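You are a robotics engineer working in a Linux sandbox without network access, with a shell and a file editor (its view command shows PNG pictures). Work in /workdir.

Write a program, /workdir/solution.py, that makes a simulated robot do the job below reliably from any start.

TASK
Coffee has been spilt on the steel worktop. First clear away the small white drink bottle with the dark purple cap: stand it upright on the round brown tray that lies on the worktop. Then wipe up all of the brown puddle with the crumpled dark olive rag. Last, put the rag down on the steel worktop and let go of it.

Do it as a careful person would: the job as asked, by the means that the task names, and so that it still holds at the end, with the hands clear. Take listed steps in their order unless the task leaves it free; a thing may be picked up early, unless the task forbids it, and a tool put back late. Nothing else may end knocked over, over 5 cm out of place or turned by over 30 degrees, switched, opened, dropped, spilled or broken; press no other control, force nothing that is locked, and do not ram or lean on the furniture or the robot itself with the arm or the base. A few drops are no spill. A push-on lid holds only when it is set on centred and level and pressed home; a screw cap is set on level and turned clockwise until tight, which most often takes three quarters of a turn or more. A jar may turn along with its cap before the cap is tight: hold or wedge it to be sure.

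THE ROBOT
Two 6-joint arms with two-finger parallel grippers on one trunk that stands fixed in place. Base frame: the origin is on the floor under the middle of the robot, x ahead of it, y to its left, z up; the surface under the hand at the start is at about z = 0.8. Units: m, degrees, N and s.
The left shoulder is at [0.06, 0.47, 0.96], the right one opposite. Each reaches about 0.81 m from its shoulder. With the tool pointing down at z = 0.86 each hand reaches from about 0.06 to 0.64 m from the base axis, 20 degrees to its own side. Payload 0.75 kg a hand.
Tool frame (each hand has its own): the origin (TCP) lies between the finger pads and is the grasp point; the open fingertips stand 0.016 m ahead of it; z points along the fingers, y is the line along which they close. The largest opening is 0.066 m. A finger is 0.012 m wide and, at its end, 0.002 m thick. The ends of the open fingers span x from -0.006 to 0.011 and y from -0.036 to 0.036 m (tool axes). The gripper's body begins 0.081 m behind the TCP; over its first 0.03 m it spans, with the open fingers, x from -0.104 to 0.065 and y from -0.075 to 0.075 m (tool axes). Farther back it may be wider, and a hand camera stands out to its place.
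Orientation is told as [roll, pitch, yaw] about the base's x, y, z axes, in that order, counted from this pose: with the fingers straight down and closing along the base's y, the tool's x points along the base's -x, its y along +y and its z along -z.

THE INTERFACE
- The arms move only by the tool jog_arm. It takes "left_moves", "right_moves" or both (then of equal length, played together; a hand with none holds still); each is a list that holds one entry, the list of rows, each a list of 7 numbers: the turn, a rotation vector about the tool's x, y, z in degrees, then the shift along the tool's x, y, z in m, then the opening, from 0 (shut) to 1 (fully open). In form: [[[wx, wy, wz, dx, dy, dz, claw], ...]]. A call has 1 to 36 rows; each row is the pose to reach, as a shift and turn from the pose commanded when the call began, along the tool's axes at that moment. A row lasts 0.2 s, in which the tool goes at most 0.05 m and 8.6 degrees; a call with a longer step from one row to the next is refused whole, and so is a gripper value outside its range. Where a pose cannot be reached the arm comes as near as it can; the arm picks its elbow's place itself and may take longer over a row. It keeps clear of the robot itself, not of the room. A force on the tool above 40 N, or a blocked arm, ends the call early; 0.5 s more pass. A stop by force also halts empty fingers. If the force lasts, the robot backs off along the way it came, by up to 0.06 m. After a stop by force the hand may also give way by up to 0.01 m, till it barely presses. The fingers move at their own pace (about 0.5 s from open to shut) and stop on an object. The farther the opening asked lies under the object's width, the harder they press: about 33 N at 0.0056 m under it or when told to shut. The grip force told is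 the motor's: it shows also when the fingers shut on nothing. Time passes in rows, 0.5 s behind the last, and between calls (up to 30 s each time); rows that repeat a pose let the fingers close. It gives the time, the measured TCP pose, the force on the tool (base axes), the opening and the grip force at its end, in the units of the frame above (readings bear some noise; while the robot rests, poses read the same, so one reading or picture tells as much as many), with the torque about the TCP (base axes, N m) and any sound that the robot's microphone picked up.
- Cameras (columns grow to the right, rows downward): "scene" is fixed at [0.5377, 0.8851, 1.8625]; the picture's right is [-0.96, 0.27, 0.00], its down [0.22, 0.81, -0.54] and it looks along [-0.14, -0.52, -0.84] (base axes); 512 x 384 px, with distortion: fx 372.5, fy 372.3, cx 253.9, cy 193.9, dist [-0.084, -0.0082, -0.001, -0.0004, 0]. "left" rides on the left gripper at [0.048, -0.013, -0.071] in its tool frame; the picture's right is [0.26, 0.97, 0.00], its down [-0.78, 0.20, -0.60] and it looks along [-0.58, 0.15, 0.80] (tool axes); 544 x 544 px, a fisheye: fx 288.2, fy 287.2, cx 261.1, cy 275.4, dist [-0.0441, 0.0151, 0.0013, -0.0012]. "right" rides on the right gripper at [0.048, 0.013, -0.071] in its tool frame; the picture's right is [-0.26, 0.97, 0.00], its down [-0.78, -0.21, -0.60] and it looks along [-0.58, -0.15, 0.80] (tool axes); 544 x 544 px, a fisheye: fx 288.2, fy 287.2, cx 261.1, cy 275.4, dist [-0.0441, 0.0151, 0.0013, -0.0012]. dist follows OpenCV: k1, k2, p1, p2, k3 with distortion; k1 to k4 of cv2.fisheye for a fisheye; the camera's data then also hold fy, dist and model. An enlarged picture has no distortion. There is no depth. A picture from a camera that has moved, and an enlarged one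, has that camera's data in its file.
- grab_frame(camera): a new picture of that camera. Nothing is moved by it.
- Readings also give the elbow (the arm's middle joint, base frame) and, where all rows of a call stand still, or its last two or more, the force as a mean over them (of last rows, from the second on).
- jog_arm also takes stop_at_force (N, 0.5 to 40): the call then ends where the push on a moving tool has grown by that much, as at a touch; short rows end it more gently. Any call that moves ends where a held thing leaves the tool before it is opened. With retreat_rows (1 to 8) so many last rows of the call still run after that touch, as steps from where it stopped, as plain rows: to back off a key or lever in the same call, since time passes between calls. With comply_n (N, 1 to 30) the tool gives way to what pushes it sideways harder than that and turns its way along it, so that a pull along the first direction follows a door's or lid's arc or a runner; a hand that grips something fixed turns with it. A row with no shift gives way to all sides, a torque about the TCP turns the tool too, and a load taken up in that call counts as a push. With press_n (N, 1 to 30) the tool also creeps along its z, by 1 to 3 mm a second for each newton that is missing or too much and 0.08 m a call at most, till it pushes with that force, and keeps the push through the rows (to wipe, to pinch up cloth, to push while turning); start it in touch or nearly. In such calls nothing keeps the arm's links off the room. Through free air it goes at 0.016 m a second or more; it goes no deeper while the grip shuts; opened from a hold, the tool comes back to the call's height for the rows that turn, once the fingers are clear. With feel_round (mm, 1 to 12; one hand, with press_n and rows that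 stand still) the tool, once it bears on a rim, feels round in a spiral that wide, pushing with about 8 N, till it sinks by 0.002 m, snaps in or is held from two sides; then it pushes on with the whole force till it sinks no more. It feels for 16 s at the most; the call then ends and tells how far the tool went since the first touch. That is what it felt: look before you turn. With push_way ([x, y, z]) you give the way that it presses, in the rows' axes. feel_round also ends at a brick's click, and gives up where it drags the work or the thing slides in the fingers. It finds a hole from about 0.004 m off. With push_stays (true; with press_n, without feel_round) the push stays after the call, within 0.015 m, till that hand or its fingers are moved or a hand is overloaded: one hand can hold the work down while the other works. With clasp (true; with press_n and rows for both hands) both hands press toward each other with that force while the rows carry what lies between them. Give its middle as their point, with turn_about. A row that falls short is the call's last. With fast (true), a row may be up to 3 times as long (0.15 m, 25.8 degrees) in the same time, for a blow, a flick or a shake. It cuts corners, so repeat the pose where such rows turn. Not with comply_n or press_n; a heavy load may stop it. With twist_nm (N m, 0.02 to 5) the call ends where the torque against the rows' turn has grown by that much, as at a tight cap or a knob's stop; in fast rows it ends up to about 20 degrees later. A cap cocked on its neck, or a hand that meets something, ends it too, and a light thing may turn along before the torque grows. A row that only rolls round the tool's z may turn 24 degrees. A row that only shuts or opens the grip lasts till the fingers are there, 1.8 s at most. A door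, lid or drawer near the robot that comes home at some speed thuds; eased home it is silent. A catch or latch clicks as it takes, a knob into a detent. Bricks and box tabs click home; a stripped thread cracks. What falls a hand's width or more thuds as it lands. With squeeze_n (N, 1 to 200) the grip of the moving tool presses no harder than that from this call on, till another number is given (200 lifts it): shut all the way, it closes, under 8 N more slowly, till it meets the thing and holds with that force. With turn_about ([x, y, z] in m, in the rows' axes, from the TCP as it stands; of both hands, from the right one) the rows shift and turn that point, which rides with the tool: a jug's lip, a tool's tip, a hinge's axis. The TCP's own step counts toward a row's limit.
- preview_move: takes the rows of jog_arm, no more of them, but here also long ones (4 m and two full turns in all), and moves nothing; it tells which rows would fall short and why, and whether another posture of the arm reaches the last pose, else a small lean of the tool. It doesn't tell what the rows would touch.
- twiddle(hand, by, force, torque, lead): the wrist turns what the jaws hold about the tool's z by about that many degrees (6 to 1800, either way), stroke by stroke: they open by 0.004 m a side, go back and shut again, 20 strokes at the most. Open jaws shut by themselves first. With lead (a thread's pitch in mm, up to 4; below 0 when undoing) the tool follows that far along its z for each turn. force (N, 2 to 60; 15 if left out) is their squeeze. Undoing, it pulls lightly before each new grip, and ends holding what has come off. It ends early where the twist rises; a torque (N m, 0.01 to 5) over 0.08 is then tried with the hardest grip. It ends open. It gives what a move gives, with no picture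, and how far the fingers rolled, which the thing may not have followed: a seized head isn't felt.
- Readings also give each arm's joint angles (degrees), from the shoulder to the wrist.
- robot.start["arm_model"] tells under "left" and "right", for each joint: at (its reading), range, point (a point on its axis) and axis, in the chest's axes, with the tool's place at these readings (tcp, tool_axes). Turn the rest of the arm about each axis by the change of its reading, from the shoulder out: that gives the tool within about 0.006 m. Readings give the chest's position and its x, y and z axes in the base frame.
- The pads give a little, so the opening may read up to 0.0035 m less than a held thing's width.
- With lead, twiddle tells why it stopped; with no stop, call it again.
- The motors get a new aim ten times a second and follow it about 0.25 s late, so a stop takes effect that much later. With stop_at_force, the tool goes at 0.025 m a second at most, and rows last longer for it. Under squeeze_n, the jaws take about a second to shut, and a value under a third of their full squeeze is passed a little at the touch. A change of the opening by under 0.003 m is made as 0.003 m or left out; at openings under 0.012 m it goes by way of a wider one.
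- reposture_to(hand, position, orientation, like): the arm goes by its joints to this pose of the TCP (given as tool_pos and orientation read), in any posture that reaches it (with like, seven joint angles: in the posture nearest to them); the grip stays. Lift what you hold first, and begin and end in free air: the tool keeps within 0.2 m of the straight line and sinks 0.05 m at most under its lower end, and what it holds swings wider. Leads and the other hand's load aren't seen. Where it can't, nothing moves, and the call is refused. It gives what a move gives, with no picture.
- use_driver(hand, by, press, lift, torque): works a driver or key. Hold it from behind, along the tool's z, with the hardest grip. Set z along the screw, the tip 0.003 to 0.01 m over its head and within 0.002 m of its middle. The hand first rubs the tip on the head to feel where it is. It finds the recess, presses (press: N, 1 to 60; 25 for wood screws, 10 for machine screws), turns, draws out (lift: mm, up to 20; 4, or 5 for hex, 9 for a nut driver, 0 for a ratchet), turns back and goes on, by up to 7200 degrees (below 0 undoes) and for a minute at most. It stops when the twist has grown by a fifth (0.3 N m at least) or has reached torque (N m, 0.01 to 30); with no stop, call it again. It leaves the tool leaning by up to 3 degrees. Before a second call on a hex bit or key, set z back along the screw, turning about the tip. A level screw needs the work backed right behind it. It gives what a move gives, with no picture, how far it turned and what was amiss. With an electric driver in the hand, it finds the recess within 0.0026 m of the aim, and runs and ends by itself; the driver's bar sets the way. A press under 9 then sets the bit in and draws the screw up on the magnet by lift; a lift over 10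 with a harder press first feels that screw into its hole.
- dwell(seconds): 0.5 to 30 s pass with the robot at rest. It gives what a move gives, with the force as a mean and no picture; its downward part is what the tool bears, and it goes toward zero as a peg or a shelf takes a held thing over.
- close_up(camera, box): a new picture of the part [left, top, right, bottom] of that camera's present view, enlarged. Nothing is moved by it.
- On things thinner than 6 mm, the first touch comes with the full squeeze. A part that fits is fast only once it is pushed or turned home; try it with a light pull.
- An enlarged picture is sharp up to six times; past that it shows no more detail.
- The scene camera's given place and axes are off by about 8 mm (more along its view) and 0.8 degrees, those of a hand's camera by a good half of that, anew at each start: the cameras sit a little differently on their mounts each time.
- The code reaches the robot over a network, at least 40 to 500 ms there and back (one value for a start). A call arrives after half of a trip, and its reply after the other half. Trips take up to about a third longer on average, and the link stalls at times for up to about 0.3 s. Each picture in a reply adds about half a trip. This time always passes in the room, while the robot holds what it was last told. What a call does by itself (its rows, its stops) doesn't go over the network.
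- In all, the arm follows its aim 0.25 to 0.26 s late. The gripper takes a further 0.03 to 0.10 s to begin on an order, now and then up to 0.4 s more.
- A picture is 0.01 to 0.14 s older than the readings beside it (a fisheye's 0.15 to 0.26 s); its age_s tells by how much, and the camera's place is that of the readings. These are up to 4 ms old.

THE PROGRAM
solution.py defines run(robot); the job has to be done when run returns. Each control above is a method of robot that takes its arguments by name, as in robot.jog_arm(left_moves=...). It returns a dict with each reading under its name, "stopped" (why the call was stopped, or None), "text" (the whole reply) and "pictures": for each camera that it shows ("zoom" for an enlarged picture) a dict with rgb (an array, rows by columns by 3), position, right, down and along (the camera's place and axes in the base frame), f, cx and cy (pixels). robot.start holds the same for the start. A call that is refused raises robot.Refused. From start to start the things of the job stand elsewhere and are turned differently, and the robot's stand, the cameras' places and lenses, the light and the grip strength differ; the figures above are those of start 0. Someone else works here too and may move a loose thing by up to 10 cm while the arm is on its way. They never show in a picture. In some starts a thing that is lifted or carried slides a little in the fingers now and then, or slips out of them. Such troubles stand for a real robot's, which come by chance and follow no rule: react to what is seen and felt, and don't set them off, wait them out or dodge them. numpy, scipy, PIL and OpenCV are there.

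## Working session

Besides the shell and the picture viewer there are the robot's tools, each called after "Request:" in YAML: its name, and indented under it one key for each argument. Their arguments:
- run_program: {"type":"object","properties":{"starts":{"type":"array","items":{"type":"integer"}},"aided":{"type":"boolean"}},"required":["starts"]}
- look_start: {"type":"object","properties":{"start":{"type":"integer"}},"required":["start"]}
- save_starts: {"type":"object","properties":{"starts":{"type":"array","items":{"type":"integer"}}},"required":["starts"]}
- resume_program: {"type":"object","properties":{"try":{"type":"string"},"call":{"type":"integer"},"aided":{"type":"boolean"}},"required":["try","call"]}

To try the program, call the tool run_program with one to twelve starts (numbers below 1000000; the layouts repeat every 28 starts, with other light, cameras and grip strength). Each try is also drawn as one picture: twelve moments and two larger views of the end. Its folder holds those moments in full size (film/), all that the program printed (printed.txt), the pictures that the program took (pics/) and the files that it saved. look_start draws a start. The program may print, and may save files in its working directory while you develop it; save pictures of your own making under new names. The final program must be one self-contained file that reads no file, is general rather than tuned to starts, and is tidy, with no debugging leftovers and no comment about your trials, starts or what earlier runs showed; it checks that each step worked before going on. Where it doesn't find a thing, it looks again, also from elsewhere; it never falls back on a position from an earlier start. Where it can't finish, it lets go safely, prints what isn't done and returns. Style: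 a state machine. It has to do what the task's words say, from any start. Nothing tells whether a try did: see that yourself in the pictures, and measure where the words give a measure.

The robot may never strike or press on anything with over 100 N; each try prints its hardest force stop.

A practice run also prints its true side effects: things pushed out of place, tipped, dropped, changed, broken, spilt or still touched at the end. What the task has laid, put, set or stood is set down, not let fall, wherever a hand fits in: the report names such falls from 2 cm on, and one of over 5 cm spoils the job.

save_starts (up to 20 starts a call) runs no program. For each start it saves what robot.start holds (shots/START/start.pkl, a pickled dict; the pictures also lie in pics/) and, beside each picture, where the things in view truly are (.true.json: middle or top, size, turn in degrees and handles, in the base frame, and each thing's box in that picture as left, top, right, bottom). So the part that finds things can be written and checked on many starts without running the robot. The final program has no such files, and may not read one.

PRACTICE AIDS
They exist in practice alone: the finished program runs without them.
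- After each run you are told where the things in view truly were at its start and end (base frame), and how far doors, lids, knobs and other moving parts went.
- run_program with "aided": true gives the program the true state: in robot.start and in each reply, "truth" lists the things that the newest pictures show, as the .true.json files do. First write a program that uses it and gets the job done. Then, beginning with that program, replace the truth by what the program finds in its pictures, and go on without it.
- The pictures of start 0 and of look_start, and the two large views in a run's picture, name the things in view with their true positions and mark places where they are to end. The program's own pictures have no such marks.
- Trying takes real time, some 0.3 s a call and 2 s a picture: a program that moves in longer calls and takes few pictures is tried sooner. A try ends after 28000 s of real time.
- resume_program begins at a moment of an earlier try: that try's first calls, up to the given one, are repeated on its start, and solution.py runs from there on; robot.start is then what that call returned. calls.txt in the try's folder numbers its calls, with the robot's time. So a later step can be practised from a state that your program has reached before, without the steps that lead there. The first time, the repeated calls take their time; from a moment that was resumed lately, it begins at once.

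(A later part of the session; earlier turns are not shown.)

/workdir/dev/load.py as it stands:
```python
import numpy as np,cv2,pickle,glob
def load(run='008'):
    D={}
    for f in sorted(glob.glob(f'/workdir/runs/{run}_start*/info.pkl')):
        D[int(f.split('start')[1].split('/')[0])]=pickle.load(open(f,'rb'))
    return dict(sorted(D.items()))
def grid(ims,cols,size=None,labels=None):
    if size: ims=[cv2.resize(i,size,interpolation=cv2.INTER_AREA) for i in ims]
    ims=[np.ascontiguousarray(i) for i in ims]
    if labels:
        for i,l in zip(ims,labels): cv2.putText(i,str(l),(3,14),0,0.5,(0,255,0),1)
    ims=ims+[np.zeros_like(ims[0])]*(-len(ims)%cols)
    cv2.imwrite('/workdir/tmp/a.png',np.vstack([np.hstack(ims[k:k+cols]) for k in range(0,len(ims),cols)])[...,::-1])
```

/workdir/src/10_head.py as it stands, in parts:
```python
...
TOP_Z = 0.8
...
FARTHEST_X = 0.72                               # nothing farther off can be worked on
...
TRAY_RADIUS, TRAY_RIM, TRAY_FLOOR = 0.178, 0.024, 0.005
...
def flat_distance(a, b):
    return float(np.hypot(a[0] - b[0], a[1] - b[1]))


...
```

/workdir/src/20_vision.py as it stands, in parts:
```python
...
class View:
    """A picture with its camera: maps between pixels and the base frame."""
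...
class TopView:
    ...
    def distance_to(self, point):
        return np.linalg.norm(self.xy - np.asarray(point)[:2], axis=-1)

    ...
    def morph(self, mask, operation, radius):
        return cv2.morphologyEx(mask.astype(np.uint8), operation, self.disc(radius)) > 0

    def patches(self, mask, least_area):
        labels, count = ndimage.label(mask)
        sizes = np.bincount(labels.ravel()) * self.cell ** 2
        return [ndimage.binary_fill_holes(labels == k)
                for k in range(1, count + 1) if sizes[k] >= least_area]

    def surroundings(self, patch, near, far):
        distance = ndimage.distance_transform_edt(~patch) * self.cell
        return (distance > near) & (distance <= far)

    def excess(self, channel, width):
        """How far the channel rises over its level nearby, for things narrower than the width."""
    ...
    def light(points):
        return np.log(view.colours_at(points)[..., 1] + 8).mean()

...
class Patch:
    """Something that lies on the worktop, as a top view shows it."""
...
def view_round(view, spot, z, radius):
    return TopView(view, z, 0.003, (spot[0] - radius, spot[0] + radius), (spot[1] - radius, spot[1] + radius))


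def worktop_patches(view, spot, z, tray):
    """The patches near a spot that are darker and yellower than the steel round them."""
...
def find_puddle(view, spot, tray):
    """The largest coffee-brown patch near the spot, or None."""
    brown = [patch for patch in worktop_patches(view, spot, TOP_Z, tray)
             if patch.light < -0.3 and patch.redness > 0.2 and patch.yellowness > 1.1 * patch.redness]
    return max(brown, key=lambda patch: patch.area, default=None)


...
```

```bash
cd /workdir; cat src/30_hand.py
```

```text
# ---------------------------------------------------------------- moving

class Hand:
    """One arm with its gripper and camera. Moves are steps from the measured pose, so that
    repeating a move takes out what the soft joints have left undone."""

    MOST_ROWS = 36

    def __init__(self, robot, name):
        self.robot, self.name = robot, name
        self.shoulder = SHOULDER[name]
        self.claw = 1.0
        self._read(robot.start)
        self._brightest = View(robot.start["pictures"][name], name)
        self._stated_lens = self.lens = (self._brightest.position - self.position) @ self.attitude
        self._first_attitude = self.attitude

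    def _read(self, reply):
        self.position = np.array(reply[f"{self.name}_tool_pos"], float)
        turn = Rotation.from_euler("xyz", reply[f"{self.name}_orientation"], degrees=True)
        self.attitude = turn.as_matrix() @ TOOL_DOWN
        self.opening = reply[f"{self.name}_opening"]
        self.stopped = reply.get("stopped")

    def look(self):
        """The hand's picture, with the camera put where the fingertips show it to be. The fingers
        stand out as what stays dark in all the pictures that were taken with them open."""
        view = View(self.robot.grab_frame(camera=self.name)["pictures"][self.name], self.name)
        if self.opening > 0.065:
            self._brightest.rgb = np.maximum(self._brightest.rgb, view.rgb)
            lens = find_lens(self._brightest, self._first_attitude, self._stated_lens)
            self.lens = self.lens if lens is None else lens
        view.position = self.position + self.attitude @ self.lens
        return view

    def look_closely(self, points):
        """An enlarged picture of the points."""
        view = self.look()
        pixels = np.clip(view.project(points), 0, view.rgb.shape[1::-1])
        box = [int(edge) for edge in (*pixels.min(0), *pixels.max(0))]
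        close = View(self.robot.close_up(camera=self.name, box=box)["pictures"]["zoom"], self.name)
        close.position = view.position
        return close

    def jog(self, shifts, turns=None, **options):
        """Plays rows of shifts and turns, given in base axes. Tells whether all of them ran."""
        shifts = np.asarray(shifts, float)
        turns = np.zeros_like(shifts) if turns is None else turns
        rows = np.column_stack([turns @ self.attitude, shifts @ self.attitude, np.full(len(shifts), self.claw)])
        self._read(self.robot.jog_arm(**{f"{self.name}_moves": [rows.tolist()]}, **options))
        return self.stopped is None

    def move(self, point, attitude=None, pace=0.04):
        """Goes straight to a pose, easing in and out, by at most the pace in a row."""
        attitude = self.attitude if attitude is None else attitude
        shift = point - self.position
        turn = Rotation.from_matrix(attitude @ self.attitude.T).as_rotvec(degrees=True)
        length = max(np.linalg.norm(shift), np.linalg.norm(turn) / 200)
        count = int(np.clip(np.ceil(1.5 * length / pace), 1, self.MOST_ROWS - 1))
        share = np.minimum(np.arange(1, count + 2) / count, 1)[:, None]
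        share = share ** 2 * (3 - 2 * share)
        return self.jog(share * shift, share * turn)

    def settle(self, point, attitude=None, within=0.004, pace=0.04):
        """Moves to a pose and corrects till the hand has got there. Tells whether it has."""
        attitude = self.attitude if attitude is None else attitude
        for _ in range(6):
            if not self.move(point, attitude, pace):
                return False
            if np.linalg.norm(point - self.position) < within:
                return True
        return np.linalg.norm(point - self.position) < within + 0.005

    def travel(self, point, attitude, height):
        """Goes to a pose by a way that first rises to the height."""
        if self.position[2] < height - 0.02 and not self.move(at_height(self.position, height)):
            return False
        return self.settle(point, attitude, within=0.025)

    def press_down(self, force, lowest):
        """Sinks till the hand bears on something with the force. Tells whether it does."""
        for call in range(12):
            before = self.position[2]
            if before < lowest or not self.jog(np.zeros((14, 3)), **self._pressing(force)):
                return False
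            if call > 0 and before - self.position[2] < 0.0015:
                return True
        return False

    def _pressing(self, force):
        return {"press_n": force, "push_way": (-UP @ self.attitude).tolist()}

    def sweep(self, path, force):
        """Slides along the corners of a level path while pressing down. Tells whether it got through."""
        corners = np.vstack([self.position[:2], path])
        rows = np.vstack([np.linspace(a, b, int(np.linalg.norm(b - a) / 0.015) + 2)[1:]
                          for a, b in zip(corners, corners[1:])])
        start = corners[0]
        for part in np.array_split(rows, len(rows) // self.MOST_ROWS + 1):
            if not self.jog(np.column_stack([part - start, np.zeros(len(part))]), **self._pressing(force)):
                return False
            start = part[-1]
        return True

    def grip(self, claw, force=None):
        """Opens or shuts the fingers, pressing down if a force is given, and waits till they rest."""
        self.claw = claw
        self.jog(np.zeros((6, 3)), **(self._pressing(force) if force else {}))
        for _ in range(4):
            before = self.opening
            self.jog(np.zeros((1, 3)))
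            if abs(self.opening - before) < 0.001:
                break

    def bearing(self, point):
        return heading(point - self.shoulder)

    def facing(self, point, tilt):
        """The attitude with the fingers tilted from straight down, away from the shoulder."""
        return Rotation.from_euler("yz", [-tilt, self.bearing(point)], degrees=True).as_matrix() @ TOOL_DOWN

    def reach_to(self, point):
        return flat_distance(point, self.shoulder)

    def within(self, point, reach):
        """The point, or the nearest one to it that is no farther out from the shoulder than the reach."""
        return point - unit(at_height(point - self.shoulder, 0)) * max(0.0, self.reach_to(point) - reach)
```

```bash
cd /workdir; cat src/40_job.py; cat dev/ragshuffle.py; cat dev/trace.py; cat dev/views.py
```

```text
# ---------------------------------------------------------------- the job

class GiveUp(Exception):
    """The job can't be finished."""


def wiping_path(points):
    """Corners of two crossing zigzags that cover the points and a margin round them."""
    middle = points.mean(0)
    axes = np.linalg.eigh(np.cov((points - middle).T) + 1e-9 * np.eye(2))[1].T
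    corners = []
    for lanes, strokes in (axes, axes[::-1]):
        side, along = (points - middle) @ lanes, (points - middle) @ strokes
        count = int(np.ceil(np.ptp(side) / LANE)) + 1
        for number, offset in enumerate(np.linspace(side.min(), side.max(), count)):
            near = along[np.abs(side - offset) <= max(LANE, np.abs(side - offset).min())]
            ends = [near.min() - WIPE_MARGIN, near.max() + WIPE_MARGIN]
            corners += [middle + offset * lanes + end * strokes for end in ends[::1 if number % 2 else -1]]
    return np.array(corners)


class Job:
    """The state machine. Each state returns the next one; the last returns None."""

    MOST_VISITS = 8

    def __init__(self, robot):
        self.robot = robot
        self.left, self.right = Hand(robot, "left"), Hand(robot, "right")
        self.cap = self.tray = self.spill = self.stains = self.rag = self.dry_side = None
        self.carrier, self.axis, self.cap_z, self.set_down = self.left, UP, None, False
        self.undone = ["stand the bottle on the tray", "wipe up the puddle", "put the rag down"]

    def run(self):
        state, visits = self.find_bottle, Counter()
        try:
            while state is not None:
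                visits[state.__name__] += 1
                if visits[state.__name__] > self.MOST_VISITS:
                    raise GiveUp(f"no success at the step '{state.__name__}'")
                state = state()
            print("Done: the bottle stands on the tray, the puddle is wiped up, the rag is put down.")
        except (GiveUp, self.robot.Refused) as trouble:
            print(f"Stopped: {trouble}. Not done: {', '.join(self.undone)}.")
            self.let_go_safely()

    # ---- looking and keeping clear

    def look_at_scene(self):
        return View(self.robot.grab_frame(camera="scene")["pictures"]["scene"], "scene")

    def work_pose(self, spot, z):
        """The right hand's pose at a spot, or at the nearest place that it reaches. The farther out
        it works, the more it leans back, which keeps its bracket off the things at the back."""
        hand = self.right
        spot = hand.within(at_height(spot, z), WORK_REACH[1])
        tilt = max(np.interp(hand.reach_to(spot), WORK_REACH, WORK_TILT), np.interp(spot[0], (0.45, 0.65), (0, 35)))
        return spot, hand.facing(spot, tilt)

    def point_at(self, spot):
        """Holds the right hand high, with its fingers pointing at a spot on the worktop."""
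        spot, attitude = self.work_pose(spot, TOP_Z)
        self.right.travel(spot - 0.24 * attitude[:, 2], attitude, OVER_RAG)

    def look_down(self, spot):
        self.point_at(spot)
        return self.right.look()

    def park(self, hand):
        place = at_height(hand.shoulder + [0.21, 0, 0], OVER_BOTTLE)
        if flat_distance(hand.position, place) > 0.04:
            hand.travel(place, hand.facing(place, 0), OVER_BOTTLE)

    def back_off(self, hand):
        """Opens the hand and draws it back along its fingers and up."""
        hand.grip(1.0)
        away = hand.position - 0.1 * hand.attitude[:, 2]
        hand.move(at_height(away, max(away[2], hand.position[2] + 0.05)))

    def let_go_safely(self):
        for hand in (self.left, self.right):
            try:
                if hand.claw < 1:
                    hand.press_down(TOUCH, TOP_Z)
                    self.back_off(hand)
                self.park(hand)
            except self.robot.Refused:
                pass

    # ---- the bottle

    def bottle_views(self):
        """Pictures of the worktop from one place after another."""
        for hand, other, place in ((self.left, self.right, (0.28, 0.14)), (self.right, self.left, (0.28, -0.2)),
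                                   (self.left, self.right, (0.25, 0.28)), (self.left, self.right, (0.30, 0.02))):
            self.park(other)
            place = at_height(place, OVER_BOTTLE)
            hand.travel(place, hand.facing(place, 25), OVER_BOTTLE)
            yield hand.look()
            yield self.look_at_scene()

    def find_bottle(self):
        self.cap, self.axis, tray = None, UP, None
        for view in self.bottle_views():
            self.cap = find_cap(view) if self.cap is None else self.cap
            if self.cap is None and view.camera != "scene" and self.sees_lying_bottle(view):
                return self.grasp_cap
            seen = find_tray(view)
            tray = tray if seen is None else seen
            if self.cap is not None and tray is not None and view.camera == "scene":
                self.tray = tray
                return self.choose_carrier
        raise GiveUp("no tray in sight" if tray is None else "no bottle in sight")

    def sees_lying_bottle(self, view):
        """Whether the picture shows the bottle on its side, and a look from over its cap bears that out."""
        lying = find_lying_bottle(view)
        if lying is None:
            return False
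        cap, axis = lying
        hand, other = sorted((self.left, self.right), key=lambda hand: hand.reach_to(cap))
        self.park(other)
        place = hand.within(at_height(cap, OVER_BOTTLE), min(hand.reach_to(cap) - 0.1, 0.45))
        hand.travel(place, hand.facing(place, 25), OVER_BOTTLE)
        view = hand.look()
        lying = find_lying_bottle(view) if find_cap(view) is None else None
        cap = None if lying is None else find_cap(view, lying[1])
        if cap is not None:
            self.carrier, self.cap, self.axis = hand, cap, lying[1]
        return cap is not None

    def landing(self, hand):
        """Where the hand sets the bottle down: the tray's middle, or a little short of it if that is far."""
        return hand.within(self.tray, max(CAP_REACH[0], hand.reach_to(self.tray) - ON_TRAY / 2))

    def carrying_reach(self, hand):
        return max(hand.reach_to(self.cap), hand.reach_to(self.landing(hand)))

    def choose_carrier(self):
        """Takes the hand that has to stretch less, and gets the other out of the way."""
        self.carrier, other = sorted((self.left, self.right), key=self.carrying_reach)
        self.park(other)
        return self.hover_by_cap

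    def cap_attitude(self):
        """The attitude for gripping the cap. The fingers always close square to the bottle's axis."""
        hand = self.carrier
        if self.axis is UP:
            return hand.facing(self.cap, np.interp(self.carrying_reach(hand), CAP_REACH, CAP_TILT))
        closing = unit(np.cross(self.axis, hand.facing(self.cap, 18)[:, 2]))
        fingers = rotation(closing, -RAISING_TILT) @ -self.axis
        return np.column_stack([np.cross(closing, fingers), closing, fingers])

    def hover_by_cap(self):
        """Brings the hand's camera near the cap and sees where it really is."""
        hand, attitude = self.carrier, self.cap_attitude()
        place = self.cap - 0.12 * attitude[:, 2]
        hand.travel(at_height(place, max(place[2], self.cap[2] + 0.07)), attitude, self.cap[2] + 0.07)
        expected, self.cap = self.cap, find_cap(hand.look())
        if self.cap is None:
            return self.find_bottle
        if self.set_down and flat_distance(self.cap, self.tray) < ON_TRAY:
            return self.check_bottle
        return self.choose_carrier if flat_distance(self.cap, expected) > 0.04 else self.grasp_cap

    def grasp_cap(self):
        """Closes in on the cap by sight and shuts the fingers on it."""
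        hand, attitude = self.carrier, self.cap_attitude()
        for gap in (0.05, 0.0, 0.0, 0.0) if self.axis is UP else (0.12, 0.05, 0.0, 0.0, 0.0):
            arrived = hand.settle(self.cap - gap * attitude[:, 2], attitude, within=0.003, pace=0.02)
            cap = find_cap(hand.look(), self.axis)
            if not arrived or (cap is None and gap > 0):
                return self.recover_bottle
            if cap is None:  # too deep in the hand's shadow; the opening will tell if it is there
                break
            expected, self.cap = self.cap, cap
            if np.linalg.norm(cap - expected) > 0.04:
                return self.recover_bottle
            if np.linalg.norm(cap - hand.position) < 0.004:
                break
        hand.grip(0.0)
        if abs(hand.opening - 2 * CAP_RADIUS) > 0.006:
            return self.recover_bottle
        self.cap_z, self.set_down = hand.position[2], False
        return self.carry_bottle if self.axis is UP else self.raise_bottle

    def raise_bottle(self):
        """Stands a lying bottle up. The grip can't hold it level, so it is tipped up over the edge of
        its foot, which is first drawn clear of what it lies against, till it hangs from its cap.
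        The hand ends askew to the arm, where the wrist turns freely."""
        hand, hinge = self.carrier, np.cross(self.axis, UP)
        lever, attitude = CAP_ABOVE_FOOT * self.axis + BOTTLE_RADIUS * UP, hand.attitude
        stand = hand.position - lever + 0.05 * self.axis
        askew = (heading(rotation(hinge, 90) @ attitude[:, 2]) - hand.bearing(stand) + 180) % 360 - 180
        for angle in range(10, 100, 10):
            tip = rotation(hinge, angle)
            swing = rotation(UP, np.interp(angle, (40, 90), (0, np.copysign(35, askew) - askew)))
            place = stand + swing @ (BOTTLE_RADIUS * self.axis + tip @ lever) + 0.03 * UP * angle / 90
            if not hand.move(place, swing @ tip @ attitude, pace=0.02) or not self.holds_bottle():
                break
        if self.holds_bottle():
            hand.press_down(TOUCH, TOP_Z + BOTTLE_RADIUS)
        return self.recover_bottle

    def holds_bottle(self):
        return self.carrier.opening > CAP_RADIUS

    def carry_bottle(self):
        """Carries the bottle upright, just over the tray's rim. It goes in stages, each of which begins
        at the full height; the first is short, since the arm sags as its joints turn about."""
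        hand, height = self.carrier, self.cap_z + LIFT
        upright, bearing, stride = hand.attitude, hand.bearing(hand.position), 0.02
        for _ in range(20):
            if not self.holds_bottle():
                return self.recover_bottle
            if flat_distance(hand.position, self.landing(hand)) < 0.025 and hand.position[2] > self.cap_z + LIFT / 2:
                self.update_tray()
                if flat_distance(hand.position, self.landing(hand)) < 0.04:
                    return self.set_bottle_down
            way = at_height(self.landing(hand) - hand.position, 0)
            if hand.stopped:  # a straight arm can read its friction as a force: bend it, keeping off the tray
                inward = unit(at_height(hand.shoulder - hand.position, 0))
                step = 0.06 * (inward - unit(way) * (inward @ unit(way)))
            elif hand.position[2] < height - 0.008:
                step = np.zeros(3)
            else:
                step, stride = unit(way) * min(np.linalg.norm(way), stride), 0.07
            place = at_height(hand.position + step, height)
            hand.move(place, rotation(UP, hand.bearing(place) - bearing) @ upright, pace=0.016)
        return self.carry_bottle

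    def update_tray(self):
        tray = find_tray(self.look_at_scene())
        self.tray = self.tray if tray is None else tray

    def set_bottle_down(self):
        hand, standing = self.carrier, self.cap_z + TRAY_FLOOR
        landed = hand.press_down(TOUCH, standing - 0.03)
        if not self.holds_bottle():
            return self.recover_bottle
        if not landed:
            return self.carry_bottle
        self.set_down = True
        self.back_off(hand)
        return self.check_bottle

    def recover_bottle(self):
        """Frees the fingers and starts over."""
        self.back_off(self.carrier)
        return self.find_bottle

    def check_bottle(self):
        """Sees that the bottle stands free and upright, well inside the tray."""
        self.cap = find_cap(self.carrier.look())
        self.park(self.carrier)
        self.update_tray()
        if self.cap is None or flat_distance(self.cap, self.tray) > ON_TRAY:
            return self.find_bottle
        self.undone = self.undone[-2:]
        return self.find_spill

    # ---- the puddle and the rag

    def search(self, find, spots):
        """Looks down at one spot after another till the finder has a patch, then looks straight at that."""
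        for spot in spots:
            patch = find(self.look_down(spot), spot, self.tray)
            for _ in range(3):
                if patch is None or flat_distance(patch.middle, spot) < 0.03:
                    break
                spot = patch.middle
                patch = find(self.look_down(spot), spot, self.tray)
            if patch is not None:
                return patch
        return None

    def find_spill(self):
        self.spill = self.search(find_puddle, LOOK_SPOTS)
        if self.spill is None:
            raise GiveUp("no puddle in sight")
        self.stains = self.spill.points
        return self.locate_rag

    def locate_rag(self):
        known = [] if self.rag is None else [self.rag]
        patch = self.search(find_rag, known + LOOK_SPOTS[::-1])
        if patch is None:
            raise GiveUp("no rag in sight")
        self.rag = patch.core
        if self.dry_side is None:
            self.dry_side = unit(patch.middle - self.spill.middle)
        return self.pinch_rag

    def pinch_rag(self):
        """Presses the open fingers on the thick middle of the rag and shuts them."""
        hand = self.right
        spot, attitude = self.work_pose(self.rag, TOP_Z + RAG_HEIGHT / 2)
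        hand.settle(spot - 0.14 * attitude[:, 2], attitude, within=0.015)
        patch = find_rag(hand.look(), spot, self.tray)
        if patch is not None:
            if flat_distance(patch.core, self.rag) > 0.03:
                self.rag = patch.core
                return self.locate_rag
            spot, attitude = self.work_pose(patch.core, spot[2])
        hand.settle(spot + 0.05 * UP, attitude, within=0.01, pace=0.02)
        if not rag_lies_at(hand.look(), spot):
            return self.locate_rag
        hand.press_down(PINCH_PRESS, TOP_Z - 0.01)
        hand.grip(0.0, PINCH_PRESS)
        if self.holds_rag():
            hand.settle(at_height(hand.position, OVER_RAG), within=0.02, pace=0.02)
        return self.wipe if self.holds_rag() else self.recover_rag

    def holds_rag(self):
        return self.right.opening > 0.002

    def recover_rag(self):
        """The fingers don't hold the rag: frees them and looks for it, first where the hand is."""
        self.rag = self.right.position
        self.back_off(self.right)
        return self.locate_rag

    def lower_rag(self, spot):
        """Carries the rag over a spot and lowers it till it bears on the worktop."""
        hand = self.right
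        spot, attitude = self.work_pose(spot, TOP_Z + RAG_HEIGHT / 2)
        hand.travel(at_height(spot, OVER_RAG), attitude, OVER_RAG)
        if not self.holds_rag():
            return False
        hand.move(spot + 0.03 * UP, attitude, pace=0.02)
        return self.holds_rag() and hand.press_down(TOUCH, TOP_Z - 0.01) and self.holds_rag()

    def beside_spill(self, distance):
        """A place on the side of the spill where the rag lay, with room for the rag beside the tray."""
        place = self.spill.middle + distance * self.dry_side
        way = at_height(place - self.tray, 0)
        return place + unit(way) * max(0.0, TRAY_RADIUS + RAG_SPREAD - np.linalg.norm(way))

    def wipe(self):
        """Sets the rag down beside the coffee and rubs it to and fro over all of it."""
        self.update_tray()
        entry = self.beside_spill(np.max((self.spill.points - self.spill.middle[:2]) @ self.dry_side[:2]) + 0.08)
        through = self.lower_rag(entry) and self.right.sweep([*wiping_path(self.stains), entry[:2]], TOUCH)
        if not self.holds_rag():
            return self.recover_rag
        return self.put_rag_down if through else self.wipe

    def put_rag_down(self):
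        if not self.lower_rag(self.beside_spill(0.21)):
            return self.put_rag_down if self.holds_rag() else self.recover_rag
        self.rag = self.right.position
        self.back_off(self.right)
        return self.check_worktop

    def check_worktop(self):
        """Sees that no coffee is left and that the rag has stayed on the worktop."""
        self.point_at(self.spill.middle)
        rim = self.spill.middle[:2] + (np.ptp(self.spill.points, axis=0).max() / 2 + 0.06) * circle(16)
        self.stains = find_stains(self.right.look_closely([at_height(point, TOP_Z) for point in rim]), self.spill)
        if self.stains is not None:
            return self.locate_rag
        self.undone = self.undone[-1:]
        if self.search(find_rag, [self.rag] + LOOK_SPOTS[::-1]) is None:
            raise GiveUp("the rag is not to be seen on the worktop")
        self.park(self.right)
        return None


def run(robot):
    Job(robot).run()
# dev: the robot itself first displaces the rag by 10 cm (needs aided)
_find_spill, _shuffled = Job.find_spill, False
def _shuffle(self):
    global _shuffled
    if _shuffled: return _find_spill(self)
    _shuffled = True
    truth = {x["name"][:4]: np.array(x["centre"]) for x in self.robot.start["truth"] if "centre" in x}
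    rag, tray = truth["wipi"], truth["serv"]
    rng = np.random.default_rng(int(abs(self.robot.start["left_tool_pos"][0]) * 1e4))
    a = np.radians(rng.choice([180, 170, 195, 215, 145, 265, 60, 15]))
    shift = 0.1 * np.array([np.cos(a), np.sin(a), 0]) * (0.7 if np.cos(a) > 0 else 1)
    print("rag shift", shift.round(3))
    self.rag = rag[:2]; self.point_at(rag)
    self.pinch_rag(); self.lower_rag(self.right.position + shift); self.back_off(self.right); self.park(self.right)
    self.rag = self.dry_side = None
    return self.find_spill
_shuffle.__name__ = "find_spill"
Job.find_spill = _shuffle


# ---- development trace (not part of the final program)
import pickle as _pk
_plain_run = run
def run(robot):
    log = open("trace.txt", "w"); views = []; states = []; now = {"t": 0, "state": ""}
    def say(*a):
        print(*a, file=log, flush=True)
    def short(t):
        return [(x["name"][:4], x["centre"], x.get("tilt")) for x in t or [] if x["name"][:4] in ("yogh", "serv", "wipi")]
    class Spy:
        start, Refused = robot.start, robot.Refused
        n = 0
        def __getattr__(self, name):
            def call(**kw):
                rep = getattr(robot, name)(**kw); Spy.n += 1
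                if name == "jog_arm":
                    h = "left" if "left_moves" in kw else "right"; rows = kw[h + "_moves"][0]; now["t"] = rep["time_s"]
                    say(f"  {Spy.n} t{rep['time_s']} {h[0]} n{len(rows)} d{np.round(rows[-1][3:6], 3)}", rep[h + "_tool_pos"], rep[h + "_orientation"],
                        "F", rep[h + "_force"], "op", rep[h + "_opening"], rep["stopped"] or "", [l for l in rep["text"].splitlines() if "sound" in l or "heard" in l] or "")
                    if rep["stopped"]: print("STOP", Spy.n, now["state"], rep["stopped"][:90])
                elif "pictures" in rep:
                    say(f"  {Spy.n} {name} {kw}", short(rep.get("truth")))
                    views.append((Spy.n, now["state"], kw["camera"], list(rep["pictures"].values())[0]))
                return rep
            return call
    def wrap(name):
        f = getattr(Job, name)
        def g(self):
            now["state"] = name; say("==", name); states.append(f"{name[:9]}@{Spy.n}"); return f(self)
        g.__name__ = name
        setattr(Job, name, g)
    import inspect as _in
    skip = ("run", "__init__", "let_go_safely", "bottle_views", "holds_bottle", "holds_rag", "update_tray", "look_at_scene", "cap_attitude")
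    for name, f in list(vars(Job).items()):
        if _in.isfunction(f) and name not in skip and not name.startswith(("holds", "_")) and not _in.isgeneratorfunction(f) and len(_in.signature(f).parameters) == 1:
            wrap(name)
    for name in [n for n in globals() if n.startswith(("find_", "rag_lies")) and n != "find_lens"]:
        def mk(f, name):
            def g(*a, **k):
                r = f(*a, **k)
                say("    ", name, f"{r.middle[:2].round(3)} core {r.core.round(3)} A{r.area*1e4:.0f} d{r.depth.max():.3f} r{r.redness:.2f} y{r.yellowness:.2f} l{r.light:.2f} e{r.enclosed:.2f}" if isinstance(r, Patch) else np.round(r, 4) if isinstance(r, np.ndarray) and r.ndim == 1 else np.round(r, 3).tolist() if isinstance(r, tuple) else str(np.shape(r) or r))
                return r
            return g
        globals()[name] = mk(globals()[name], name)
    job = Job(Spy())
    try:
        job.run()
    finally:
        print(" ".join(states), "t", now["t"])
        _pk.dump((views, {k: getattr(job, k) if not isinstance(getattr(job, k), Patch) else getattr(job, k).points for k in ("tray", "spill", "rag")}), open("views.pkl", "wb"))
import sys,pickle,glob
exec(open('/workdir/dev/load.py').read())
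ims=[];lab=[]
for a in sys.argv[2:]:
    d,ns=a.split(':'); V,_=pickle.load(open(f'/workdir/runs/{d}/views.pkl','rb'))
    for n,st,c,p in V:
        if str(n) in ns.split(','):
            im=p['rgb']; s=370/max(im.shape[:2]); im=cv2.resize(im,None,fx=s,fy=s,interpolation=cv2.INTER_AREA)
            o=np.zeros((370,370,3),np.uint8); o[:im.shape[0],:im.shape[1]]=(255*(im/255.)**0.75)
            ims.append(o); lab.append(f'{d} {n} {st}')
grid(ims,int(sys.argv[1]),None,lab)
```

```bash
cd /workdir; cat dev/load.py; ls runs | tail -12; python3 - <<'E'
import pickle,glob
for d in sorted(glob.glob('runs/024_*')):
    V,_=pickle.load(open(d+'/views.pkl','rb'))
    print(d,[(n,st[:9]) for n,st,c,p in V if st not in('find_bottle','hover_by_cap','grasp_cap','carry_bottle','check_bottle')])
E
cat runs/024_start78/printed.txt; tail -30 runs/024_start78/trace.txt
```

```text
import numpy as np,cv2,pickle,glob
def load(run='008'):
    D={}
    for f in sorted(glob.glob(f'/workdir/runs/{run}_start*/info.pkl')):
        D[int(f.split('start')[1].split('/')[0])]=pickle.load(open(f,'rb'))
    return dict(sorted(D.items()))
def grid(ims,cols,size=None,labels=None):
    if size: ims=[cv2.resize(i,size,interpolation=cv2.INTER_AREA) for i in ims]
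    ims=[np.ascontiguousarray(i) for i in ims]
    if labels:
        for i,l in zip(ims,labels): cv2.putText(i,str(l),(3,14),0,0.5,(0,255,0),1)
    ims=ims+[np.zeros_like(ims[0])]*(-len(ims)%cols)
    cv2.imwrite('/workdir/tmp/a.png',np.vstack([np.hstack(ims[k:k+cols]) for k in range(0,len(ims),cols)])[...,::-1])
023_start74
023_start75
023_start76
023_start77
024_start78
024_start79
024_start80
024_start81
024_start82
024_start83
024_start84
024_start85
runs/024_start78 [(35, 'pinch_rag'), (37, 'pinch_rag'), (56, 'find_spil'), (58, 'find_spil'), (60, 'find_spil'), (62, 'find_spil'), (64, 'find_spil'), (66, 'find_spil'), (68, 'find_spil')]
runs/024_start79 [(60, 'pinch_rag'), (62, 'pinch_rag'), (81, 'find_spil'), (83, 'find_spil'), (85, 'find_spil'), (87, 'find_spil'), (89, 'find_spil'), (91, 'find_spil'), (93, 'find_spil')]
runs/024_start80 [(35, 'pinch_rag'), (37, 'pinch_rag'), (56, 'find_spil'), (58, 'find_spil'), (60, 'find_spil'), (62, 'find_spil'), (64, 'find_spil'), (66, 'find_spil'), (68, 'find_spil')]
runs/024_start81 [(35, 'pinch_rag'), (37, 'pinch_rag'), (56, 'find_spil'), (58, 'find_spil'), (60, 'find_spil'), (62, 'find_spil'), (64, 'find_spil'), (66, 'find_spil')]
runs/024_start82 [(37, 'pinch_rag'), (39, 'pinch_rag'), (58, 'find_spil'), (60, 'find_spil'), (62, 'locate_ra'), (64, 'locate_ra'), (66, 'locate_ra'), (69, 'pinch_rag'), (71, 'pinch_rag'), (79, 'wipe'), (100, 'check_wor'), (101, 'check_wor'), (103, 'check_wor')]
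runs/024_start83 [(34, 'pinch_rag'), (36, 'pinch_rag'), (55, 'find_spil'), (57, 'find_spil'), (59, 'find_spil'), (61, 'find_spil'), (63, 'find_spil'), (65, 'find_spil')]
runs/024_start84 [(52, 'pinch_rag'), (54, 'pinch_rag'), (73, 'find_spil'), (75, 'find_spil'), (77, 'find_spil'), (79, 'find_spil'), (81, 'find_spil'), (83, 'find_spil')]
runs/024_start85 [(35, 'pinch_rag'), (37, 'pinch_rag'), (56, 'find_spil'), (58, 'locate_ra'), (60, 'locate_ra'), (62, 'pinch_rag'), (64, 'pinch_rag'), (72, 'wipe'), (94, 'check_wor'), (95, 'check_wor'), (97, 'check_wor')]
rag shift [-0.098  0.017  0.   ]
Stopped: no puddle in sight. Not done: wipe up the puddle, put the rag down.
find_bott@0 choose_ca@6 hover_by_@6 grasp_cap@8 carry_bot@14 set_bottl@22 check_bot@28 find_spil@32 pinch_rag@33 find_spil@54 t 124.5
  49 t91.1 r n14 d[0. 0. 0.] [0.4878, -0.0926, 0.8293] [0.0, -12.1, 41.1] F [2.9, 2.0, 8.9] op 0.0134  
  50 t93.1 r n6 d[0. 0. 0.] [0.4886, -0.0935, 0.8285] [-0.1, -12.0, 41.6] F [-10.5, -9.5, 6.4] op 0.0656  
  51 t93.9 r n1 d[0. 0. 0.] [0.4887, -0.0935, 0.8285] [-0.1, -12.0, 41.6] F [-10.0, -8.7, 7.5] op 0.0656  
  52 t95.5 r n5 d[-0.  -0.  -0.1] [0.4704, -0.109, 0.8984] [-0.1, -8.7, 41.6] F [2.7, 1.4, -6.9] op 0.0658  
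  53 t97.5 r n9 d[-0.03  -0.    -0.199] [0.466, -0.1135, 1.1026] [-0.1, -11.1, 41.5] F [-8.7, -7.7, -3.7] op 0.0658  
  54 t101.5 r n17 d[ 0.376 -0.137 -0.071] [0.2716, -0.4696, 1.0983] [0.6, 0.1, 0.3] F [10.6, 1.6, 5.9] op 0.0658  
== find_spill
  55 t104.9 r n14 d[-0.09   0.319  0.061] [0.3586, -0.1526, 1.0375] [-0.5, 0.2, 46.3] F [-11.6, -13.7, -7.2] op 0.0658  
  56 grab_frame {'camera': 'right'} [('yogh', [0.51, 0.142, 0.898], 0), ('serv', [0.53, 0.18, 0.812], 0), ('wipi', [0.475, -0.103, 0.814], None)]
     find_puddle None
  57 t106.9 r n6 d[-0.083  0.099 -0.002] [0.343, -0.025, 1.0374] [-0.2, -6.3, 57.6] F [-14.2, -22.7, -11.5] op 0.0658  
  58 grab_frame {'camera': 'right'} [('yogh', [0.51, 0.142, 0.898], 0), ('serv', [0.53, 0.18, 0.812], 0), ('wipi', [0.475, -0.103, 0.814], None)]
     find_puddle None
  59 t110.1 r n12 d[ 0.221 -0.162 -0.026] [0.3647, -0.295, 1.0331] [0.6, 0.6, 29.9] F [13.5, 8.8, 4.6] op 0.0658  
  60 grab_frame {'camera': 'right'} [('yogh', [0.51, 0.142, 0.898], 0), ('serv', [0.53, 0.18, 0.812], 0), ('wipi', [0.475, -0.103, 0.814], None)]
     find_puddle [ 0.346 -0.122] core [ 0.341 -0.112] A23 d0.017 r0.24 y0.49 l-0.64 e1.00
  61 t112.5 r n8 d[-0.07   0.16  -0.006] [0.3429, -0.1267, 1.0464] [-0.5, -0.8, 50.4] F [-12.2, -15.3, -8.7] op 0.0658  
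  62 grab_frame {'camera': 'right'} [('yogh', [0.51, 0.142, 0.898], 0), ('serv', [0.53, 0.18, 0.812], 0), ('wipi', [0.475, -0.103, 0.814], None)]
     find_puddle None
  63 t115.1 r n9 d[ 0.028 -0.185  0.01 ] [0.4694, -0.2625, 1.0276] [0.1, -7.0, 26.9] F [2.1, 1.5, -0.3] op 0.0658  
  64 grab_frame {'camera': 'right'} [('yogh', [0.51, 0.142, 0.898], 0), ('serv', [0.53, 0.18, 0.812], 0), ('wipi', [0.475, -0.103, 0.814], None)]
     find_puddle None
  65 t117.5 r n8 d[-0.038  0.182  0.021] [0.4222, -0.0846, 1.0271] [-0.6, -29.5, 46.8] F [-1.7, -2.6, 4.0] op 0.0658  
  66 grab_frame {'camera': 'right'} [('yogh', [0.51, 0.142, 0.898], 0), ('serv', [0.53, 0.18, 0.812], 0), ('wipi', [0.475, -0.103, 0.814], None)]
     find_puddle None
  67 t119.3 r n5 d[ 0.012 -0.104 -0.01 ] [0.4845, -0.1668, 1.0262] [-0.1, -15.9, 35.6] F [-17.0, -11.5, -8.6] op 0.0658  
  68 grab_frame {'camera': 'right'} [('yogh', [0.51, 0.142, 0.898], 0), ('serv', [0.53, 0.18, 0.812], 0), ('wipi', [0.475, -0.103, 0.814], None)]
     find_puddle None
  69 t120.9 r n4 d[-0.02  -0.    -0.071] [0.4864, -0.166, 1.0988] [-0.1, -15.8, 35.5] F [-19.4, -14.0, -14.0] op 0.0658  
  70 t124.5 r n15 d[ 0.339 -0.122 -0.097] [0.2739, -0.4696, 1.0994] [0.7, 0.2, 0.2] F [11.6, 1.3, 6.4] op 0.0658  
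```

```bash
cd /workdir; python3 dev/views.py 4 024_start78:56,60 024_start79:81,85 024_start80:56 024_start81:56 024_start83:55 024_start84:73 024_start82:58 024_start85:56 024_start80:60 024_start84:77
```

```text
(no output)
```

View /workdir/tmp/a.png

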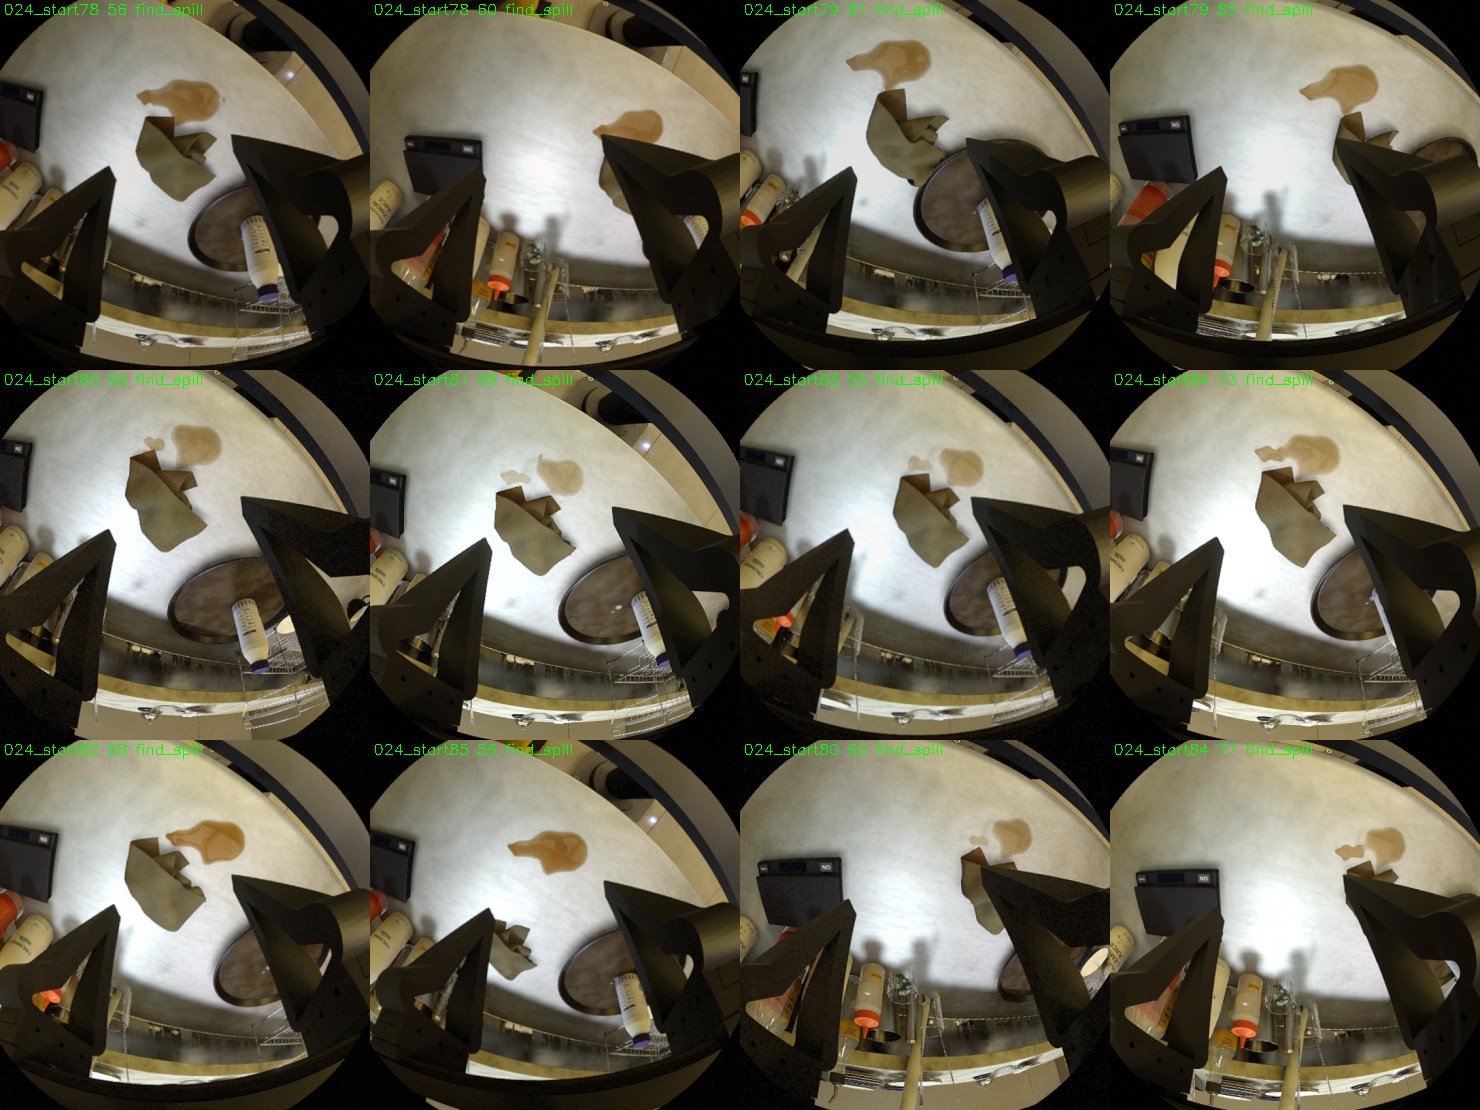

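```bash
cd /workdir; cat > dev/t_pud.py <<'E'
import sys,pickle,glob
exec(open('/workdir/dev/load.py').read())
exec(open('/workdir/src/10_head.py').read()+open('/workdir/src/20_vision.py').read())
ims=[];lab=[]
for a in sys.argv[1:]:
    d,ns=a.split(':'); V,info=pickle.load(open(f'/workdir/runs/{d}/views.pkl','rb'))
    for n,st,c,p in V:
        if str(n) in ns.split(','):
            v=View(p,c); spot=(0.36,-0.15)
            top=view_round(v,spot,TOP_Z,0.32); top.seen&=top.distance_to(info['tray'])>TRAY_RADIUS
            ims.append(np.uint8(np.clip(np.exp(top.colour)-8,0,255))*top.seen[...,None]); lab.append(a)
            for ch,s in ((top.redness,0.4),(top.yellowness,0.6),(-top.light,1.5)):
                e=top.excess(ch,0.18); ims.append(cv2.applyColorMap(np.uint8(np.clip(e/s,0,1)*255),cv2.COLORMAP_TURBO)[...,::-1]); lab.append(f'max {s}')
            print(a,[(q.middle[:2].round(2).tolist(),int(q.area*1e4),round(float(q.redness),2),round(float(q.yellowness),2),round(float(q.light),2),round(q.enclosed,2)) for q in worktop_patches(v,spot,TOP_Z,info['tray'])])
grid(ims,8,(200,200),lab)
E
python3 dev/t_pud.py 024_start78:56 024_start79:81 024_start80:56 024_start81:56 024_start83:55 024_start84:73 024_start82:58 024_start85:56 024_start80:60 024_start84:77
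```

```text
024_start78:56 [([0.21, -0.17], 54, 0.14, 0.29, -0.91, np.float64(0.98)), ([0.44, -0.11], 223, 0.15, 0.47, -0.99, np.float64(1.0))]
024_start79:81 [([0.19, -0.08], 49, 0.08, 0.16, -0.28, np.float64(0.95)), ([0.4, -0.15], 232, 0.13, 0.4, -0.96, np.float64(0.99))]
024_start80:56 [([0.2, -0.08], 48, 0.07, 0.16, -0.34, np.float64(0.92)), ([0.4, -0.14], 210, 0.13, 0.43, -1.0, np.float64(0.99))]
024_start81:56 [([0.23, -0.16], 96, 0.13, 0.28, -0.82, np.float64(0.9)), ([0.37, -0.13], 32, 0.12, 0.25, -0.37, np.float64(0.9)), ([0.48, -0.11], 172, 0.1, 0.4, -1.04, np.float64(0.94))]
024_start83:55 [([0.21, -0.16], 24, 0.03, 0.09, -0.54, np.float64(0.87)), ([0.32, -0.09], 33, 0.13, 0.27, -0.4, np.float64(0.89)), ([0.43, -0.08], 154, 0.13, 0.42, -1.12, np.float64(0.89))]
024_start84:73 [([0.21, -0.08], 53, 0.07, 0.19, -0.36, np.float64(0.9)), ([0.41, -0.1], 232, 0.13, 0.39, -0.93, np.float64(0.99))]
024_start82:58 [([0.22, -0.18], 26, 0.04, 0.08, -0.52, np.float64(0.86)), ([0.34, -0.11], 62, 0.29, 0.55, -0.74, np.float64(0.89)), ([0.45, -0.13], 164, 0.12, 0.38, -1.08, np.float64(0.9))]
024_start85:56 [([0.38, -0.13], 63, 0.35, 0.72, -0.9, np.float64(1.0))]
024_start80:60 [([0.31, -0.14], 36, 0.15, 0.34, -0.46, np.float64(0.98)), ([0.36, -0.2], 6, 0.34, 0.57, -1.56, np.float64(1.0))]
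024_start84:77 [([0.21, -0.21], 55, 0.06, 0.16, -0.43, np.float64(0.86)), ([0.32, -0.13], 39, 0.15, 0.33, -0.46, np.float64(0.92))]
```

View /workdir/tmp/a.png

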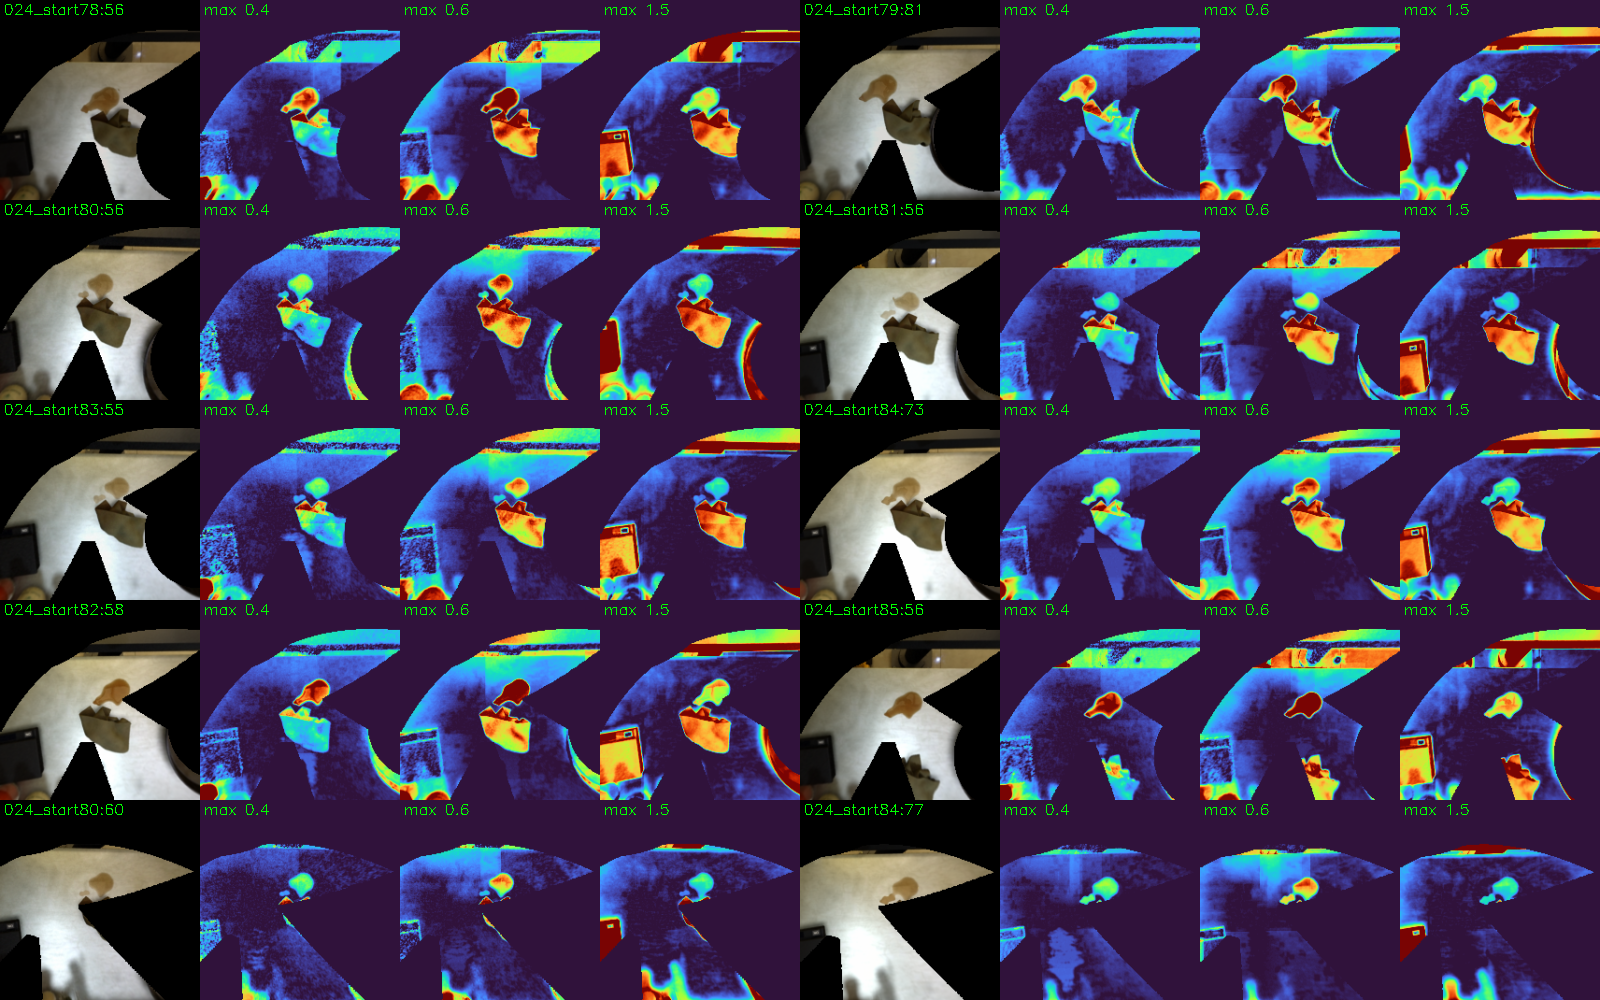

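```bash
cd /workdir; cat > dev/t_pud2.py <<'E'
import sys,pickle,glob
exec(open('/workdir/dev/load.py').read())
exec(open('/workdir/src/10_head.py').read()+open('/workdir/src/20_vision.py').read())
from multiprocessing import Pool
def cands(view,spot,tray):
    top = view_round(view, spot, TOP_Z, 0.32)
    top.seen &= top.distance_to(tray) > TRAY_RADIUS
    red,yellow,dark=(top.excess(c,0.18) for c in (top.redness,top.yellowness,-top.light))
    mask=(yellow>0.13)&(dark>0.25)
    coffee=mask&(red+yellow>0.85*dark)
    coffee = top.morph(top.morph(coffee, cv2.MORPH_CLOSE, 0.003), cv2.MORPH_OPEN, 0.004)
    out=[]
    for m in top.patches(coffee,5e-4):
        p=Patch(top,m)
        around = top.surroundings(m, 0.012, 0.03) & top.seen
        p.lighter=np.mean(top.light[around]>np.median(top.light[m&top.seen])-p.light/2) if around.any() else 0
        out.append(p)
    return [p for p in out if p.middle[0]<FARTHEST_X and flat_distance(p.middle,spot)<0.2]
def job(d):
    V,info=pickle.load(open(d,'rb')); out=[]
    if info['tray'] is None: return out
    for n,st,c,p in V:
        if st=='find_spill' and c=='right':
            v=View(p,c)
            old=find_puddle(v,(0.36,-0.15),info['tray'])
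            for q in cands(v,(0.36,-0.15),info['tray']):
                true = None if info['spill'] is None else flat_distance(q.middle,info['spill'].mean(0))<0.04
                out.append((d.split('/')[3],n,true,*np.round([q.middle[0],q.middle[1],q.area*1e4,q.redness,q.yellowness,q.light,q.enclosed,q.lighter,old.area*1e4 if old else 0],2)))
    return out
with Pool(8) as P: R=sum(P.map(job,sorted(glob.glob('/workdir/runs/*/views.pkl'))),[])
pickle.dump(R,open('/workdir/tmp/pud.pkl','wb'))
T=np.array([r[3:] for r in R if r[2] is True]); F=np.array([r[3:] for r in R if r[2] is False])
np.set_printoptions(precision=2,suppress=True,linewidth=160)
print('x y area red yel light enclosed lighter oldarea')
print(len(T),np.percentile(T,[0,2,50,98,100],axis=0)); print(len(F),np.percentile(F,[0,2,50,98,100],axis=0))
print('area ratio',np.percentile(T[T[:,8]>0,2]/T[T[:,8]>0,8],[0,2,50,100]))
for r in R:
    if r[2] is None and r[0].startswith('024'): print(r[0],r[1],np.array(r[3:]))
print('false, most puddle-like')
for r in sorted([r for r in R if r[2] is False and r[9]>0.5 and r[10]>0.5],key=lambda r:-r[5]*r[6])[:25]: print(r[0],r[1],np.array(r[3:]))
E
python3 dev/t_pud2.py
```

```text
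multiprocessing.pool.RemoteTraceback: 
"""
Traceback (most recent call last):
  File "/workdir/dev/t_pud2.py", line 21, in job
    if info['tray'] is None: return out
       ~~~~^^^^^^^^
KeyError: 'tray'
"""

The above exception was the direct cause of the following exception:

Traceback (most recent call last):
  File "/workdir/dev/t_pud2.py", line 30, in <module>
    with Pool(8) as P: R=sum(P.map(job,sorted(glob.glob('/workdir/runs/*/views.pkl'))),[])
                             ~~~~~^^^^^^^^^^^^^^^^^^^^^^^^^^^^^^^^^^^^^^^^^^^^^^^^^^^^
KeyError: 'tray'
```

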